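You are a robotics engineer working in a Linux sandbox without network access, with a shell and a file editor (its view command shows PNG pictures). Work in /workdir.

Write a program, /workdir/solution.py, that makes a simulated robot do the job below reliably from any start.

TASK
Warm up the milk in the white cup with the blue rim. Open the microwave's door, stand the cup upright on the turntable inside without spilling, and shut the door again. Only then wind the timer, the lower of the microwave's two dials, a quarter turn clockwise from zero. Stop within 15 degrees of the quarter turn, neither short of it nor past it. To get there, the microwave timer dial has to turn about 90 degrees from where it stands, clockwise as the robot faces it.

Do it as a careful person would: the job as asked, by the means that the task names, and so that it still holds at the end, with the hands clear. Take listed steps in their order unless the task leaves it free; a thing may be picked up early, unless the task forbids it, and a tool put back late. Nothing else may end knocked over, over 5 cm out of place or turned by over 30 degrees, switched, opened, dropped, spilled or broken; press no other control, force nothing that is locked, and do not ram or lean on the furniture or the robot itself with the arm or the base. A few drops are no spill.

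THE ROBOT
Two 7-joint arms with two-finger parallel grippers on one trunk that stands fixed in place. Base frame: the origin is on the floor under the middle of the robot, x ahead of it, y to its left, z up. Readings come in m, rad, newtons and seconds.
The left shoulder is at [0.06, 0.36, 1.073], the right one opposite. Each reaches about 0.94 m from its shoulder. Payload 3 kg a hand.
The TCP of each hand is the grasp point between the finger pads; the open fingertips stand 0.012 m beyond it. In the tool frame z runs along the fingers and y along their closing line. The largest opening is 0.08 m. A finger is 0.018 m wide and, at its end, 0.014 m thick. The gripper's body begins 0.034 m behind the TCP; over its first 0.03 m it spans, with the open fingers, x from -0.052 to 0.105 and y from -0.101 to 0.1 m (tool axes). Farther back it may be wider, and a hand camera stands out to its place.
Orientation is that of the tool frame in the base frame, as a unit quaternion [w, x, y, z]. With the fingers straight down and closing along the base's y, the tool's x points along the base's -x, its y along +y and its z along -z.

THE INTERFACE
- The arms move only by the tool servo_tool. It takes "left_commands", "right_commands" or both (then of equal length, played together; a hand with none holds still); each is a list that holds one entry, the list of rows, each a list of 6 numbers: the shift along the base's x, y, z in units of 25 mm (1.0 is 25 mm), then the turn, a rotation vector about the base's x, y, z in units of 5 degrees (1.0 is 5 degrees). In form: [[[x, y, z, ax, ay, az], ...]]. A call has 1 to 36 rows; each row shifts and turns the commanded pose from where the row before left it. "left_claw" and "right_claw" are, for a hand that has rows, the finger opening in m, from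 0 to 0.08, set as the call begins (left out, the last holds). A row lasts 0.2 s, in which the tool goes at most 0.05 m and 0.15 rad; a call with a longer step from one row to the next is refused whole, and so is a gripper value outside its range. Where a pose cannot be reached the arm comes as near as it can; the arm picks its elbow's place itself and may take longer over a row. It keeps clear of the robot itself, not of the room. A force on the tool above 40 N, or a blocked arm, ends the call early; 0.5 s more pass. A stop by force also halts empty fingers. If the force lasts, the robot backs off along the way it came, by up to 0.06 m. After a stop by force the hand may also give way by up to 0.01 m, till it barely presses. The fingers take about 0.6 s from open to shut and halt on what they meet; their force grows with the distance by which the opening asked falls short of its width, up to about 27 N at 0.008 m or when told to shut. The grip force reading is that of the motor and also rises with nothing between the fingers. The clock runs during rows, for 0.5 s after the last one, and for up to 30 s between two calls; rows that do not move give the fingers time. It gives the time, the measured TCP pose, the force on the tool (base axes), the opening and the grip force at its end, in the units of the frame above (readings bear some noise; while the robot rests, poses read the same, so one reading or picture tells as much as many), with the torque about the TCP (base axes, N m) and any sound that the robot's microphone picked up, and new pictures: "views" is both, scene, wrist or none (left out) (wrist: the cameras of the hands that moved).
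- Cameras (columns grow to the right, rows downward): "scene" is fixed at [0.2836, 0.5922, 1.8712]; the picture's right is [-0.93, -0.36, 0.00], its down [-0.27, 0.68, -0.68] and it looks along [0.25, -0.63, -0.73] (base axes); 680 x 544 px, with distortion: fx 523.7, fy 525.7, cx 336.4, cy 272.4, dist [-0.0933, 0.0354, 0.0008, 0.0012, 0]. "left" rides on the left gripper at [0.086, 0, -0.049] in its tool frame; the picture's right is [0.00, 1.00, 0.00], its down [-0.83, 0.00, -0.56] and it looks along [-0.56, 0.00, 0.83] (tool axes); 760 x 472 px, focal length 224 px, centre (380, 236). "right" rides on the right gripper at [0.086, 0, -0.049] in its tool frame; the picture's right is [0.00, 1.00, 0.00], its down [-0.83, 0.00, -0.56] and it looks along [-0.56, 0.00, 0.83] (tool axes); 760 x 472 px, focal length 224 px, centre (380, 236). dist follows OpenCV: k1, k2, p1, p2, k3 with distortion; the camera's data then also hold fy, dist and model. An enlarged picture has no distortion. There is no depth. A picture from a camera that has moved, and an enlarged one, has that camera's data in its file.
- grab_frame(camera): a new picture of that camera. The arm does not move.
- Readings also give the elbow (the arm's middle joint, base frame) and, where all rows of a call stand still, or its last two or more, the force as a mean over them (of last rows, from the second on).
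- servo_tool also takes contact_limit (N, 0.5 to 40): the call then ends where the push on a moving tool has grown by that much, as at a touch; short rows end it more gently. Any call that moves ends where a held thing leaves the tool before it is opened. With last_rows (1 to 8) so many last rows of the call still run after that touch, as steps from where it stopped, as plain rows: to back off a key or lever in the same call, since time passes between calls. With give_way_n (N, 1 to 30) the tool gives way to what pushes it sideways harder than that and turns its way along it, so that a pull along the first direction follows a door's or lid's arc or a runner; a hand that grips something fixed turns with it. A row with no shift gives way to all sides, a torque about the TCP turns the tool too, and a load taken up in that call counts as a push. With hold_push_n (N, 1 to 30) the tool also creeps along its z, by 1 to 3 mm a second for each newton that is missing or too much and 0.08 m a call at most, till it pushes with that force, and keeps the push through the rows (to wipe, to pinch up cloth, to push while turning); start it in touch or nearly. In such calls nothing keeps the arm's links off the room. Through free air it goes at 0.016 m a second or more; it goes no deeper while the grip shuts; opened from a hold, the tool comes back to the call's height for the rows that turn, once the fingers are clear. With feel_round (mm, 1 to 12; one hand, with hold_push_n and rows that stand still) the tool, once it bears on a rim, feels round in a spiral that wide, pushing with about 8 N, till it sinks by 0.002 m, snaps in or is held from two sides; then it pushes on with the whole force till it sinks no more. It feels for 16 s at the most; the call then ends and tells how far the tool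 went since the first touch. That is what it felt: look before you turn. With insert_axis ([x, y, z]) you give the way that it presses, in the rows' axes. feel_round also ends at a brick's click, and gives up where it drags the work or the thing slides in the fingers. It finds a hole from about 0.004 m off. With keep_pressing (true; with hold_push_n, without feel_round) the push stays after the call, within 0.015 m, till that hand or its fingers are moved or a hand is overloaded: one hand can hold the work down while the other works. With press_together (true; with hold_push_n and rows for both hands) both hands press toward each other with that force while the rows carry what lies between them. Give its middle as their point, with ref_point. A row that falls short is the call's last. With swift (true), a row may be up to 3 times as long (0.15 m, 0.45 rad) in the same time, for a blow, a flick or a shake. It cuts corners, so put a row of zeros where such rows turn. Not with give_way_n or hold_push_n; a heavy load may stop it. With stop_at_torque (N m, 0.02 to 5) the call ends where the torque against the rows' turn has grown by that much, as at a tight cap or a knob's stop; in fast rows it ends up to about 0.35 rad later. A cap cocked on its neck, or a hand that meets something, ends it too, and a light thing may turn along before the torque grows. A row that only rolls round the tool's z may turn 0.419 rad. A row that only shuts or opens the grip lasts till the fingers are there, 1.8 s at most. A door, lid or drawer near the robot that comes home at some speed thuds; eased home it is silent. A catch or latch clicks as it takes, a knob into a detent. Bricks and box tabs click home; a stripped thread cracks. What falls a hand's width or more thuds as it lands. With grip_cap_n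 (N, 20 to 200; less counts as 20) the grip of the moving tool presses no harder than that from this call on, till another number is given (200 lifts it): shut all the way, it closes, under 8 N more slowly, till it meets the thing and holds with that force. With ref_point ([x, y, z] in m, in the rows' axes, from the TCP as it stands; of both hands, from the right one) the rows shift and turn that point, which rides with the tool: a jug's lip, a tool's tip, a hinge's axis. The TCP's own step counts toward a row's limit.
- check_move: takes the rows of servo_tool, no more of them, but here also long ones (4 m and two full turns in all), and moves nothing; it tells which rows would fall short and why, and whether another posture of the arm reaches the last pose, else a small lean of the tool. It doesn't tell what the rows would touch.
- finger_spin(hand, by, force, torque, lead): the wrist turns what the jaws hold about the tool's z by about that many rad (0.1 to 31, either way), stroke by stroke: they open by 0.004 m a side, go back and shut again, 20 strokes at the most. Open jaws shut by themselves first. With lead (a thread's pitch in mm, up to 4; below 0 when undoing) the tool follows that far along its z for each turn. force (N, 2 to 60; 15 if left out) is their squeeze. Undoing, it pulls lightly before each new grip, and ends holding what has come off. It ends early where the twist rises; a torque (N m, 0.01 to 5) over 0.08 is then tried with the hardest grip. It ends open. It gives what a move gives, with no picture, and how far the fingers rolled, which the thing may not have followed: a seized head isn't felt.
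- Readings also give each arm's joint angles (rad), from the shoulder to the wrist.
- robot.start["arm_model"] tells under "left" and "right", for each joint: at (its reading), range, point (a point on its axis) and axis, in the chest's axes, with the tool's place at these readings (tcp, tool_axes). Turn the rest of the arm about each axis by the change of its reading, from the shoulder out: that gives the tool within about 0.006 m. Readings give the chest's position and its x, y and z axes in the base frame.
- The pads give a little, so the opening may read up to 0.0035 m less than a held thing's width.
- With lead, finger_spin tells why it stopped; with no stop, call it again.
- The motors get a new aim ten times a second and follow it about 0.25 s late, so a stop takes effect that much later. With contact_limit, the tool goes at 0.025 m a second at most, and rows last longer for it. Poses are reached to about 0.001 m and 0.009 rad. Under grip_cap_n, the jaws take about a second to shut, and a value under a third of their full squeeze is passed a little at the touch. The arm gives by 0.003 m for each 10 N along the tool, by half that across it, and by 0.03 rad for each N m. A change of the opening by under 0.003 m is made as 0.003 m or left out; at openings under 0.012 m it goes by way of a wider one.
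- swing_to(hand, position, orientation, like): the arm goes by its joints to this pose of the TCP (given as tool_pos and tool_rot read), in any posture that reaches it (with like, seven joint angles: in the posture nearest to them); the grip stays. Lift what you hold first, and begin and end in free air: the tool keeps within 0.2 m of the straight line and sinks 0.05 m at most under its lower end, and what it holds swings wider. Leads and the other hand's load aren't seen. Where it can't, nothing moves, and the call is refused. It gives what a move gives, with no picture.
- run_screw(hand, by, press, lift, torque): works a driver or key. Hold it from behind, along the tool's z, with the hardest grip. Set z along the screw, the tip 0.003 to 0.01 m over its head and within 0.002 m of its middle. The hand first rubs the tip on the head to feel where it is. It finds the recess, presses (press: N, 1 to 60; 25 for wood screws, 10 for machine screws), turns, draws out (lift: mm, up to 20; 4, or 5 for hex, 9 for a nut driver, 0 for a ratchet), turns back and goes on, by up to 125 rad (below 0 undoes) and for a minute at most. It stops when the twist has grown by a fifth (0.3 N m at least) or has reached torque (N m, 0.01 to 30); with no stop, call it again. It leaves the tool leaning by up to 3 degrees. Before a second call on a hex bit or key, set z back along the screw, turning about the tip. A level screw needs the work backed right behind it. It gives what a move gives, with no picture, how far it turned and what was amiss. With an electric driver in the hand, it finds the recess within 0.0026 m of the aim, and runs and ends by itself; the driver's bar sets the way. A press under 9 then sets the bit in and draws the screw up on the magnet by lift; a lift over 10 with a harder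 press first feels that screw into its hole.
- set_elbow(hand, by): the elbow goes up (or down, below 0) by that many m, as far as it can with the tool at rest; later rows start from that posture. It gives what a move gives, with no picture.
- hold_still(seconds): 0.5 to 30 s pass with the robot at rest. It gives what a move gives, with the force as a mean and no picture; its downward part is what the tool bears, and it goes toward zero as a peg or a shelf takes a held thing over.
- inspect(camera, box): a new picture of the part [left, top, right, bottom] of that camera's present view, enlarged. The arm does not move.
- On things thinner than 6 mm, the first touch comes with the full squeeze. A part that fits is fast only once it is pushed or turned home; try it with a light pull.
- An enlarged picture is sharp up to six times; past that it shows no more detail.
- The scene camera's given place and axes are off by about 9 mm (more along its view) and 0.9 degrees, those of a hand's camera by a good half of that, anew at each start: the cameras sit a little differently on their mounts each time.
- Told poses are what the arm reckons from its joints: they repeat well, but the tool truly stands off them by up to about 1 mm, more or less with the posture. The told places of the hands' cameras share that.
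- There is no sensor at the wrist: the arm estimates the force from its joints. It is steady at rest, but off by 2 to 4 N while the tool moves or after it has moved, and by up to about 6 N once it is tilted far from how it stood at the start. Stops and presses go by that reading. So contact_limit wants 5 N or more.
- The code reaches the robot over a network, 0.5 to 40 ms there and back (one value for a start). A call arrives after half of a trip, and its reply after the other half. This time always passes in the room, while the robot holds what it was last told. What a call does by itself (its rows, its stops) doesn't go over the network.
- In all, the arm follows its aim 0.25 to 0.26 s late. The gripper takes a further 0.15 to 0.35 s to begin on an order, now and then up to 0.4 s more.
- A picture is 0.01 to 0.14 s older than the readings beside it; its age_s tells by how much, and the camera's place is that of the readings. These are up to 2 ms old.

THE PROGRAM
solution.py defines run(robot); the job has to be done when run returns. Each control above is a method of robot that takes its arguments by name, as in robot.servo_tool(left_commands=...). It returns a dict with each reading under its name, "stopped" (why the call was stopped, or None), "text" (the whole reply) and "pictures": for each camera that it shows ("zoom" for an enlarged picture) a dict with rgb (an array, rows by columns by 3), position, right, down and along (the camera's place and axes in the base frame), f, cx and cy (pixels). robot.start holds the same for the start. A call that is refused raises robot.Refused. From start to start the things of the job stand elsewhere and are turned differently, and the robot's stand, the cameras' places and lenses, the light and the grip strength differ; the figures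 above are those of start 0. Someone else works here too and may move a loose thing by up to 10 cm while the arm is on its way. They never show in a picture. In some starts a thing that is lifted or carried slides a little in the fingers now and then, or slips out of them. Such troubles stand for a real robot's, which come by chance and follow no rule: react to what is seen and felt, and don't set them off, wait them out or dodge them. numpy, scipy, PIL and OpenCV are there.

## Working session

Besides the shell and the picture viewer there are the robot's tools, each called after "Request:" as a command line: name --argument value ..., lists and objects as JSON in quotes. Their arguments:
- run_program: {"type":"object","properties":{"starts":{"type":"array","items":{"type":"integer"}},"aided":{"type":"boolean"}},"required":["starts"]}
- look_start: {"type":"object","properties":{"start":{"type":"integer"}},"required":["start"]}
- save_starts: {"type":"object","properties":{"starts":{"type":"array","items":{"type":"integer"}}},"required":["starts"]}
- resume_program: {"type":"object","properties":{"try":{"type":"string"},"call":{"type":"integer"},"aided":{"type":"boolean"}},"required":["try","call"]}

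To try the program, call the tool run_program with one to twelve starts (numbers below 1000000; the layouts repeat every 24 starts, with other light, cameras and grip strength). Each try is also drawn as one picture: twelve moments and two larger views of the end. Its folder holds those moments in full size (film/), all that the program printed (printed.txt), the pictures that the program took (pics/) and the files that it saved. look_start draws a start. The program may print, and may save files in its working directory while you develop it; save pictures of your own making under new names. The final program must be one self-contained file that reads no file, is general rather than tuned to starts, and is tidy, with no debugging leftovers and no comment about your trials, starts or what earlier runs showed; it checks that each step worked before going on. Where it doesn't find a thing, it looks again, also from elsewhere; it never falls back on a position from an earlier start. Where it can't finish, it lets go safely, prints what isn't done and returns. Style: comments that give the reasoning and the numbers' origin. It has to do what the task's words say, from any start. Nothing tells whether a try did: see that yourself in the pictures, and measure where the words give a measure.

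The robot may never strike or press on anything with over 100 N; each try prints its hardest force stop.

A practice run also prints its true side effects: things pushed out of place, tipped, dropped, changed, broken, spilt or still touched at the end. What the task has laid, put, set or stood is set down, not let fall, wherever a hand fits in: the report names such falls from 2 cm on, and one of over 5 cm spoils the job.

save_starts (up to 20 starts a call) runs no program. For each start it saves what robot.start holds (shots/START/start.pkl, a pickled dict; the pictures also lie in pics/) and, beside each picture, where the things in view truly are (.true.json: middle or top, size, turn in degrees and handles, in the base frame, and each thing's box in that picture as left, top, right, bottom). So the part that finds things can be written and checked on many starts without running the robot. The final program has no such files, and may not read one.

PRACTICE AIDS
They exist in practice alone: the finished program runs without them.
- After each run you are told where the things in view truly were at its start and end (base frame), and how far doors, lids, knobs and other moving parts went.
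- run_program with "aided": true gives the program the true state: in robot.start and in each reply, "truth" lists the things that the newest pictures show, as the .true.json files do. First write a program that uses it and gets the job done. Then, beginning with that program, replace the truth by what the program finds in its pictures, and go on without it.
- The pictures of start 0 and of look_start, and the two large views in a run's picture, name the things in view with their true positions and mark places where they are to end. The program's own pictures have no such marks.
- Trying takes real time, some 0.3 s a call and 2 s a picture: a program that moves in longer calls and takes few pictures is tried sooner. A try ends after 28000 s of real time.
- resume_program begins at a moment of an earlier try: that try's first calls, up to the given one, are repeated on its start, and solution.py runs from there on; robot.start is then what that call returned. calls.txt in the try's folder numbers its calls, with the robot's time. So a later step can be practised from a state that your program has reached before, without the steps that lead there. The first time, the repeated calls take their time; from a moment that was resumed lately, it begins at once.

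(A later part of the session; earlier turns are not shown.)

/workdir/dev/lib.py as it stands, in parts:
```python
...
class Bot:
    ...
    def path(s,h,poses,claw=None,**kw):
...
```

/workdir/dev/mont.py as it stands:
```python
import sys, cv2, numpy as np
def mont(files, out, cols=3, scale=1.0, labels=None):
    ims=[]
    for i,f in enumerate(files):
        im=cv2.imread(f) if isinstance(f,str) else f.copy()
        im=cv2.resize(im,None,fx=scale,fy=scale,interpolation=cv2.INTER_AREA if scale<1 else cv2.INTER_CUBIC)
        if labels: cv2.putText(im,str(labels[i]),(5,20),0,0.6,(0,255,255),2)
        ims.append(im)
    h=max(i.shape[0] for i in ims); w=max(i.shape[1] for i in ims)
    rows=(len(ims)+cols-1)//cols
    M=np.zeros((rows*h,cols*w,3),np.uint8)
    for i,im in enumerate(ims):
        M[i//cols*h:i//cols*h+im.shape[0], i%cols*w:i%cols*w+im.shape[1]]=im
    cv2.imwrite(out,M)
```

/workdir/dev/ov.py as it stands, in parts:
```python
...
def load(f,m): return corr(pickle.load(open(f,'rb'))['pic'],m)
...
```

```bash
cd /workdir; cut -c1-220 runs/009_start9/log.txt | head -30; echo; grep -v play runs/009_start16/log.txt | cut -c1-220; for s in 1 2 3 11; do echo == $s; grep -E "HOP|^door|^stage|^carry|^dial|MOVED|cup|down" runs/009_start$s/log.txt | cut -c1-200; done
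```

```text
   reach right True t 3.3 [-1.061 -0.75  -0.023  2.201 -0.014  1.7   -0.283] err 0.039 None
look [ 0.3  0.  40.   0.   0.3]
   HOP left True [ 0.257 -0.068  0.648  1.857 -1.025  1.281 -0.525] [ 0.1956 -0.0733  0.706   1.8603 -1.0212  1.2727 -0.5284] None
   HOP left False [ 0.297  0.031  0.674  2.066 -1.546  0.897 -1.175] [ 0.0019  0.042   0.9745  2.066  -1.5553  0.9106 -1.1756] None
   HOP left False [ 0.297  0.031  0.674  2.066 -1.546  0.897 -1.173] [ 0.0019  0.042   0.9745  2.066  -1.5553  0.9106 -1.1756] None
   HOP left False [ 0.297  0.031  0.674  2.066 -1.546  0.897 -1.173] [ 0.0019  0.042   0.9745  2.066  -1.5553  0.9106 -1.1756] None
   HOP left False [ 0.297  0.031  0.674  2.066 -1.546  0.897 -1.173] [ 0.0019  0.042   0.9745  2.066  -1.5553  0.9106 -1.1756] None
   reach left False t 12.7 [ 0.297  0.031  0.674  2.066 -1.546  0.897 -1.173] err 0.301 None
Traceback (most recent call last):
  File "solution.py", line 887, in run
    j=Job(robot); j.survey(); j.door(0,WIDE_OPEN); j.put(); j.door(j.T['microwave door']['now'],0); j.dial(); e=''
                  ~~~~~~~~^^
  File "solution.py", line 830, in survey
    p=P.look(arm,B.joints(arm),np.array([.03,-.22,1.07]),v); print('look',p.view); assert B.travel(p)
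                                                                                          ~~~~~~~~^^^
AssertionError


   reach right True t 5.1 [-1.059 -0.752 -0.024  2.201 -0.017  1.698 -0.281] err 0.041 None
look [ 0.3  0.  40.   0.   0.3]
   reach left True t 8.3 [ 0.663  0.23   0.075  1.791 -1.292  1.386 -1.159] err 0.015 None
look [  0.3  -50.    15.   -60.    -0.15]
   HOP left True [ 0.778  0.124 -0.082  2.072 -1.602  1.311 -0.604] [ 0.8276  0.1229 -0.1336  2.0712 -1.5967  1.306  -0.606 ] None
   HOP left False [ 0.752  0.014 -0.101  2.353 -1.904  1.229 -0.052] [ 0.9922  0.0158 -0.3422  2.3515 -1.9014  1.2261 -0.0531] None
   HOP left True [ 1.068 -0.087 -0.463  2.63  -2.204  1.14   0.506] [ 1.1569 -0.0913 -0.5507  2.6317 -2.206   1.1461  0.4999] None
   reach left True t 14.7 [ 1.068 -0.087 -0.463  2.63  -2.204  1.14   0.506] err 0.089 None
   reach left True t 23.6 [-1.061 -0.752 -0.021  2.203 -0.014  1.698 -0.278] err 0.039 None
look [ 0.3  15.   30.    0.    0.33]
   HOP right True [-0.396 -0.01   0.429  1.955  1.342  0.88   0.387] [-0.4485 -0.0116  0.482   1.954   1.3452  0.8809  0.3869] None
   reach right True t 30.3 [-0.143  0.36   0.733  1.829  2.023  0.475  0.723] err 0.004 None
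look [ 0.3  50.    5.   60.   -0.05]
   reach right True t 34.0 [-0.113  0.771  0.445  1.649  1.758  1.133  1.689] err 0.018 None
door left 0.7682105898857117 [ 68.    180.      1.074] -15.0 -15.0
   reach right True t 39.3 [-1.059 -0.754 -0.024  2.203 -0.016  1.698 -0.276] err 0.041 None
   reach left True t 47.2 [-0.066  0.794  0.906  1.007 -0.955  1.431  1.211] err 0.012 None
gap 0.014
True
door now 99.1
stage left [ 0.1295 -0.1041  1.13  ] 80.0 1.943886160850525 [26.     0.     0.043  0.008] 40.0 [ 0.085 -0.221  1.13 ] -10
   HOP left True [ 0.248  0.56   0.602  1.066 -1.482  1.63  -1.012] [ 0.2225  0.5695  0.6482  1.0685 -1.5108  1.6465 -1.0069] None
   reach left True t 79.9 [ 0.136  0.745  0.433  0.981 -1.34   1.887 -1.285] err 0.006 None
gap 0.0644
True
True
True
   cup (array([ 0.0844, -0.2208,  1.135 ]), np.float64(30.0)) 0 aim [ 0.085 -0.221  1.135]
down False
carry left [ 0.0844 -0.2223  1.13  ] 30.0 0.7497789426283402 [18.      0.      0.046   0.0065] 15.0 [ 0.1   -0.181  0.912] 10.0
   HOP left False [ 1.258  1.176 -1.494  1.339 -0.014  1.019 -1.799] [ 1.2626  1.2661 -1.5805  1.3391  0.1286  1.022  -1.8698] None
   HOP left False [ 1.257  1.127 -1.447  1.344 -0.096  1.016 -1.756] [ 1.2626  1.2661 -1.5805  1.3391  0.1286  1.022  -1.8698] None
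   HOP left False [ 1.26   1.185 -1.501  1.339 -0.007  1.019 -1.803] [ 1.2626  1.2661 -1.5805  1.3391  0.1286  1.022  -1.8698] None
   HOP left False [ 1.257  1.134 -1.454  1.342 -0.084  1.016 -1.763] [ 1.2626  1.2661 -1.5805  1.3391  0.1286  1.022  -1.8698] None
   reach left False t 126.8 [ 1.257  1.134 -1.454  1.342 -0.084  1.016 -1.763] err 0.213 None
Traceback (most recent call last):
  File "solution.py", line 887, in run
    j=Job(robot); j.survey(); j.door(0,WIDE_OPEN); j.put(); j.door(j.T['microwave door']['now'],0); j.dial(); e=''
                                                   ~~~~~^^
  File "solution.py", line 853, in put
    assert B.travel(p); s.shot(arm,'pre')
           ~~~~~~~~^^^
AssertionError

== 1
   HOP right True [-0.019  0.239  0.635  2.143 -0.115  1.056  0.59 ] [ 0.0355  0.2316  0.5804  2.1426 -0.1029  1.0549  0.582 ] None
door right 0.9342554211616516 [ 68.    180.      1.074] 0.0 20.0
door now 98.8
stage left [ 0.1146 -0.1528  1.13  ] -139.0 1.9225676929265514 [45.     0.     0.053  0.003] 10.0 [ 0.085 -0.221  1.13 ] -50
   cup (array([ 0.0851, -0.2195,  1.135 ]), np.float64(161.0)) 0 aim [ 0.085 -0.221  1.135]
down False
stage left [ 0.0851 -0.2195  1.13  ] 161.0 1.9305167691344238 [45.     0.     0.053  0.003] 0.0 [ 0.085 -0.221  1.13 ] -50
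   cup (array([ 0.0856, -0.2207,  1.133 ]), np.float64(111.0)) 0 aim [ 0.085 -0.221  1.135]
down False
stage left [ 0.0849 -0.22    1.13  ] 111.0 1.3610973358154297 [ 52.    180.      0.053   0.   ] -20.0 [ 0.085 -0.221  1.13 ] -50
   HOP left True [ 0.41   0.154  0.286  1.363 -0.653  0.862 -0.332] [ 0.4561  0.1536  0.2347  1.3601 -0.6435  0.8634 -0.3357] None
   HOP left True [ 0.639  0.131  0.127  1.288 -0.668  0.942  0.223] [ 0.5706  0.1323  0.2021  1.2891 -0.6814  0.9428  0.2261] None
   cup (array([ 0.0847, -0.2202,  1.135 ]), np.float64(82.0)) 0 aim [ 0.085 -0.221  1.135]
down False
carry right [ 0.0855 -0.2209  1.13  ] 82.0 1.2105555338726224 [18.      0.      0.046   0.0065] 22.5 [ 0.115 -0.181  0.912] 10.0
   cup (array([-0.0597, -0.2224,  1.143 ]), np.float64(84.0)) 1 aim [-0.06   -0.2209  1.145 ]
   cup (array([-0.0594, -0.2224,  0.919 ]), np.float64(72.0)) 1 aim [-0.06  -0.221  0.92 ]
   cup (array([ 0.1153, -0.1821,  0.919 ]), np.float64(72.0)) 1 aim [ 0.115 -0.181  0.92 ]
down False
   cup (array([ 0.1153, -0.1821,  0.912 ]), np.float64(72.0)) 0
door right 0.9343401193618774 [ 68.    180.      1.074] 0.0 20.0
   HOP right True [0.726 0.016 0.234 1.908 0.291 1.019 1.681] [0.7954 0.0141 0.1627 1.9112 0.2983 1.0165 1.6761] None
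   HOP right True [ 0.963 -0.134  0.202  2.035 -0.361  1.326  1.855] [ 1.0291 -0.1314  0.141   2.0334 -0.3696  1.3302  1.8646] None
door now 0.0
dial right 1.399999976158142 0.0 -22.5
dial 43.5
dial 84.9
   HOP right True [-0.454  0.028  0.026  1.869  1.136  1.272 -0.129] [-0.5655  0.0265  0.142   1.8715  1.131   1.2655 -0.129 ] None
dial 81.9
== 2
   HOP left True [ 0.171 -0.098  0.682  2.33  -1.511  1.272 -0.904] [ 0.2358 -0.0942  0.619   2.3303 -1.5129  1.2762 -0.9085] None
   HOP left True [-0.037 -0.021  0.377  2.468 -0.145  1.391 -0.822] [ 0.0131 -0.0217  0.3272  2.4714 -0.1444  1.3865 -0.8197] None
   HOP left True [-0.155  0.016  0.239  2.543  0.539  1.442 -0.777] [-0.0658  0.0164  0.1498  2.5421  0.5389  1.4438 -0.7776] None
   HOP left True [-0.047  0.054 -0.124  2.611  1.225  1.503 -0.737] [-0.1447  0.0546 -0.0276  2.6128  1.2221  1.501  -0.7355] None
   HOP right True [ 0.204  0.005  0.403  1.95  -1.286  1.381 -0.737] [ 0.2868  0.0054  0.3212  1.9506 -1.2844  1.3819 -0.7353] None
door left 0.9990264858962616 [ 68.    180.      1.074] 0.0 0.0
   HOP right True [ 0.208  0.014  0.33   2.229 -1.651  1.299  0.195] [ 0.094   0.0195  0.4462  2.2255 -1.6478  1.3062  0.195 ] None
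   HOP left True [-0.026  0.009  0.492  1.967 -0.236  0.84   0.593] [ 0.021   0.0046  0.4438  1.973  -0.2318  0.8313  0.5923] None
door now 98.9
carry left [ 0.1245 -0.3648  1.13  ] 81.0 1.0071598074652932 [18.      0.      0.046   0.0065] 22.5 [ 0.135 -0.181  0.912] 10.0
   HOP left False [ 0.426  0.017  0.312  1.623 -1.532  0.988 -1.627] [ 0.2353  0.0165  0.5031  1.6256 -1.535   0.9868 -1.6266] None
   cup (array([-0.0585, -0.3658,  1.145 ]), np.float64(81.0)) 0 aim [-0.06   -0.3648  1.145 ]
   cup (array([-0.058 , -0.1818,  0.92  ]), np.float64(68.0)) 0 aim [-0.06  -0.181  0.92 ]
   cup (array([ 0.136 , -0.1828,  0.92  ]), np.float64(68.0)) 0 aim [ 0.135 -0.181  0.92 ]
down True
   cup (array([ 0.136 , -0.1818,  0.912 ]), np.float64(68.0)) 0
door left 1.203622579574585 [ 55.    180.      1.069] -15.0 -15.0
door now -0.0
dial left 1.399999976158142 0.0 -22.5
dial 44.1
dial 85.9
dial 82.0
== 3
door right 0.32343508005142213 [ 68.    180.      1.074] 0.0 20.0
door now 98.8
carry right [ 0.1192 -0.1962  1.13  ] -98.0 1.1520123373378408 [18.      0.      0.046   0.0065] -37.5 [ 0.18  -0.181  0.912] -10.0
   cup (array([-0.0588, -0.1952,  1.144 ]), np.float64(-98.0)) 1 aim [-0.06   -0.1962  1.145 ]
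   cup (array([-0.0592, -0.1799,  0.919 ]), np.float64(-71.0)) 1 aim [-0.06  -0.181  0.92 ]
   cup (array([ 0.1808, -0.1799,  0.919 ]), np.float64(-71.0)) 1 aim [ 0.18  -0.181  0.92 ]
down False
   cup (array([ 0.1808, -0.1799,  0.912 ]), np.float64(-71.0)) 0
door right 0.7537006735801697 [22.  0.  1.] -15.0 25.0
door now -0.0
dial right 0.6994376025761584 0.0 -22.5
   HOP right False [ 0.15   0.014 -0.211  2.103 -2.107  0.55  -0.454] [-0.1886  0.0147  0.1289  2.102  -2.105   0.5539 -0.46  ] None
   HOP right False [ 0.073  0.038 -0.271  2.053 -1.459  0.806 -0.501] [-0.1504  0.0357 -0.0421  2.053  -1.466   0.8104 -0.5032] None
   HOP right False [ 0.016  0.04  -0.295  2.063 -0.789  0.819 -0.504] [-0.1841  0.0393 -0.0906  2.0597 -0.7981  0.8289 -0.4977] None
dial 43.6
dial 85.9
   HOP right True [-1.286 -0.604  0.199  2.204  0.504  1.573 -0.106] [-1.2122 -0.597   0.1498  2.2061  0.4722  1.5579 -0.0753] None
dial 82.6
== 11
   HOP left True [-0.836  0.035  0.447  2.498  2.042  1.157  1.524] [-0.8988  0.0386  0.5088  2.4964  2.0401  1.1548  1.5249] None
door left 1.197439596019256 [ 55.    180.      1.069] 0.0 0.0
   HOP right False [ 0.274 -0.038 -0.082  1.909 -1.288  1.388  0.314] [ 0.0721 -0.0358  0.1168  1.9057 -1.2798  1.388   0.3126] None
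door now 99.1
carry left [ 0.0659 -0.1715  1.13  ] 75.0 0.9957007196816533 [18.      0.      0.046   0.0065] 60.0 [ 0.18  -0.181  0.912] 10.0
   cup (array([-0.0591, -0.1715,  1.145 ]), np.float64(75.0)) 0 aim [-0.06   -0.1715  1.145 ]
   cup (array([-0.0605, -0.2198,  0.919 ]), np.float64(25.0)) 0 aim [-0.06  -0.221  0.92 ]
   cup (array([ 0.1785, -0.1798,  0.919 ]), np.float64(25.0)) 0 aim [ 0.18  -0.181  0.92 ]
down False
   cup (array([ 0.1795, -0.1798,  0.912 ]), np.float64(25.0)) 0
door left 1.6441682369153892 [ 55.    180.      1.069] 0.0 0.0
door now -0.0
dial right 1.399999976158142 0.0 -22.5
   HOP right True [-0.119  0.037  0.557  2.107 -1.826  1.553 -0.672] [-0.0167  0.0332  0.4521  2.107  -1.8231  1.548  -0.6733] None
dial 44.0
dial 85.9
dial 82.2
```

```bash
cd /workdir; cat > dev/pk.py <<'EOF'
import sys,glob,pickle,cv2,numpy as np
sys.path.insert(0,'/workdir/dev')
from mont import mont
def show(files,out,cols=3,W=500):
    ims=[]
    for f in files:
        im=pickle.load(open(f,'rb'))['pic']['rgb'][:,:,::-1]; s=W/max(im.shape[1],im.shape[0]*1.3)
        ims.append(cv2.resize(im,None,fx=s,fy=s,interpolation=cv2.INTER_AREA))
    mont(ims,out,cols,1,[f.split('/')[-2][4:]+' '+f.split('/')[-1][:-4] for f in files])
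if __name__=='__main__':
    show([f for a in sys.argv[3:] for f in sorted(glob.glob(a))],'dev/m1.png',int(sys.argv[1]),int(sys.argv[2]))
EOF
python dev/pk.py 3 520 'runs/008_start0/*oven.pkl' 'runs/009_start1/*oven.pkl'; python -c "
import pickle,glob
for f in sorted(glob.glob('runs/008_start0/*_*.pkl'))[:9]:
    p=pickle.load(open(f,'rb'))['pic']; print(f,p['rgb'].shape,p['f'],p['cx'],p['cy'])
"
```

```text
runs/008_start0/01_oven.pkl (472, 760, 3) 751.9 612.0 106.5
runs/008_start0/02_oven.pkl (472, 760, 3) 699.3 53.2 129.7
runs/008_start0/03_oven.pkl (472, 760, 3) 366.2 419.3 283.5
runs/008_start0/04_cup.pkl (472, 760, 3) 977.2 220.5 869.7
runs/008_start0/05_oven.pkl (472, 760, 3) 348.3 224.2 367.6
runs/008_start0/06_oven.pkl (472, 760, 3) 357.0 367.2 295.1
runs/008_start0/07_cup.pkl (472, 760, 3) 995.6 146.2 877.2
runs/008_start0/08_oven.pkl (472, 760, 3) 365.4 583.5 385.7
runs/008_start0/09_bar.pkl (472, 760, 3) 223.6 380.0 236.0
```

View /workdir/dev/m1.png

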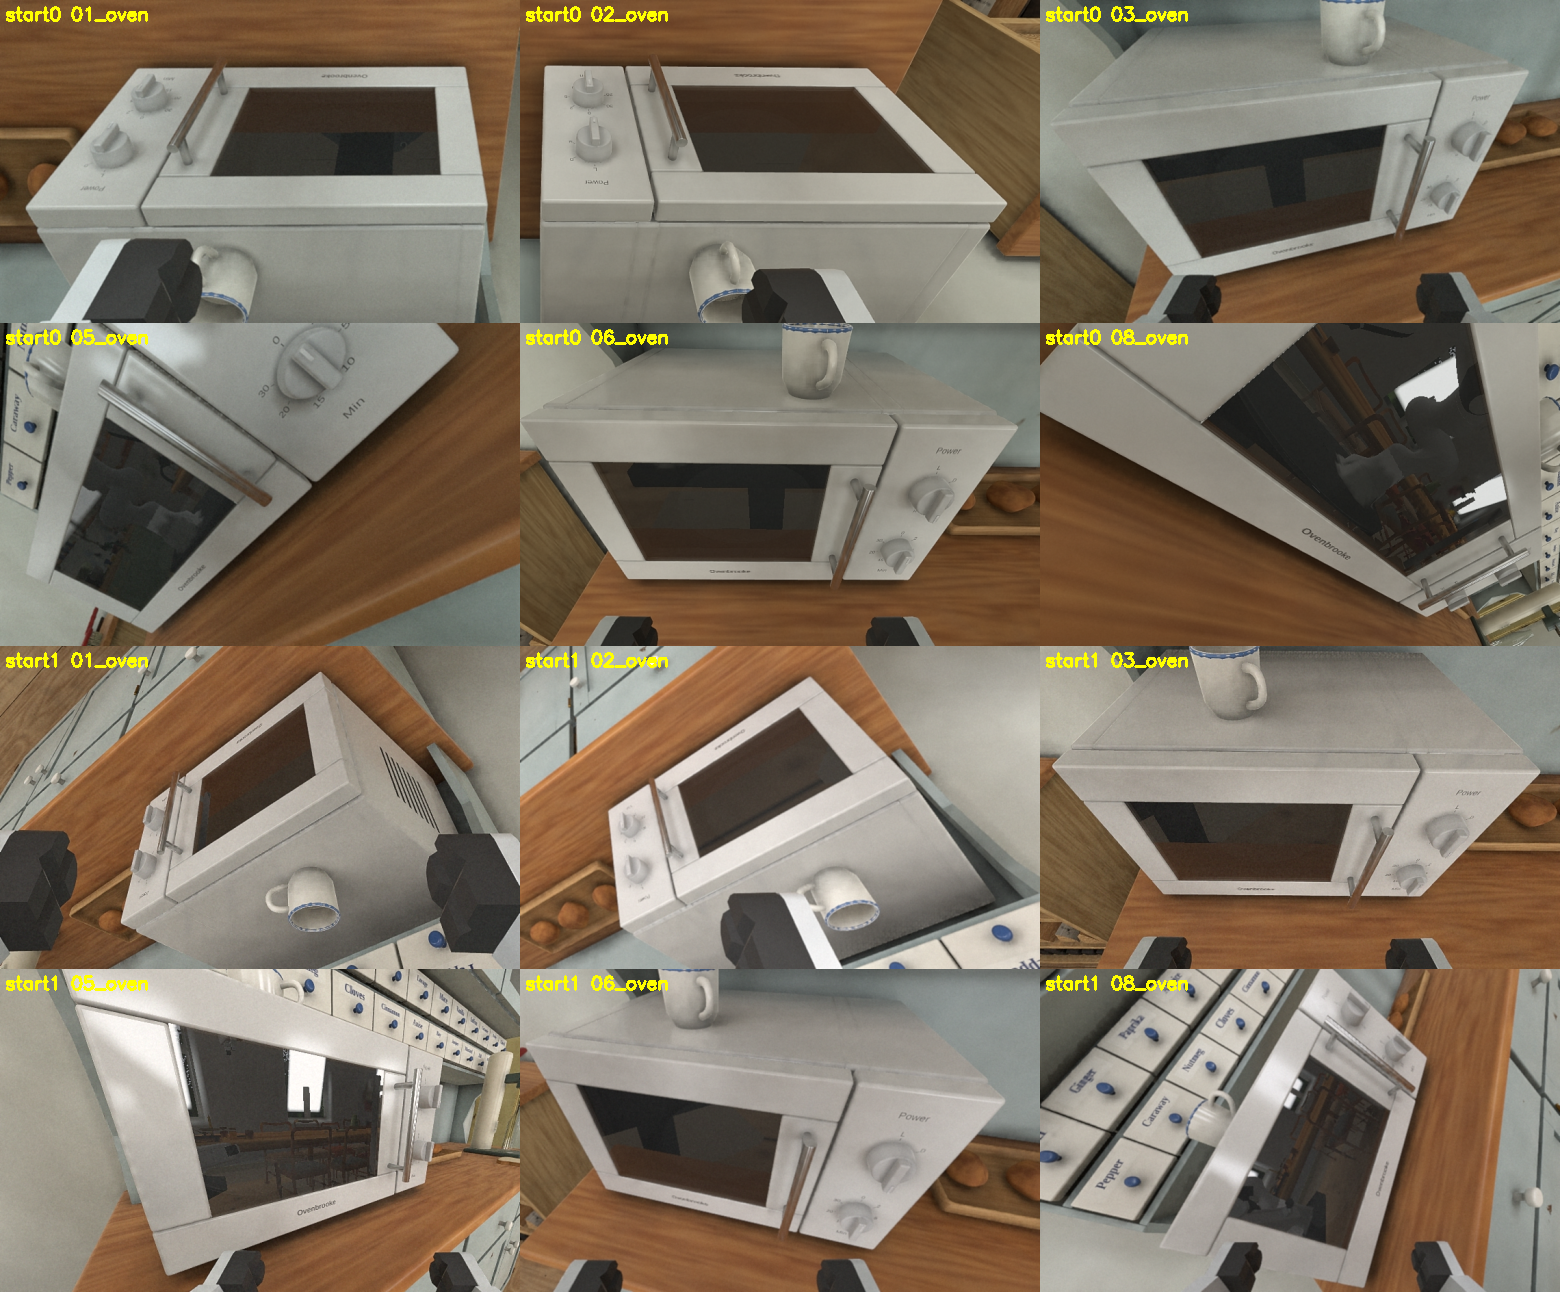

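```bash
cd /workdir; python dev/pk.py 3 520 'runs/008_start0/*cup.pkl' 'runs/009_start*/*cup.pkl'; cp dev/m1.png dev/m2.png;  python dev/pk.py 3 600 'runs/008_start0/1[1-9]*.pkl' 'runs/008_start0/2[0-7]*.pkl'; python -c "
import pickle,glob
p=pickle.load(open('runs/008_start0/03_oven.pkl','rb'))['pic']; print({k:(v.tolist() if hasattr(v,'tolist') else v) for k,v in p.items() if k!='rgb'})"
```

```text
{'position': [0.4696, 0.0658, 1.22], 'right': [-0.2618, -0.9651, -0.0024], 'down': [-0.6695, 0.1834, -0.7198], 'along': [0.6952, -0.1869, -0.6942], 'f': 366.2, 'cx': 419.3, 'cy': 283.5, 'age_s': 0.121}
```

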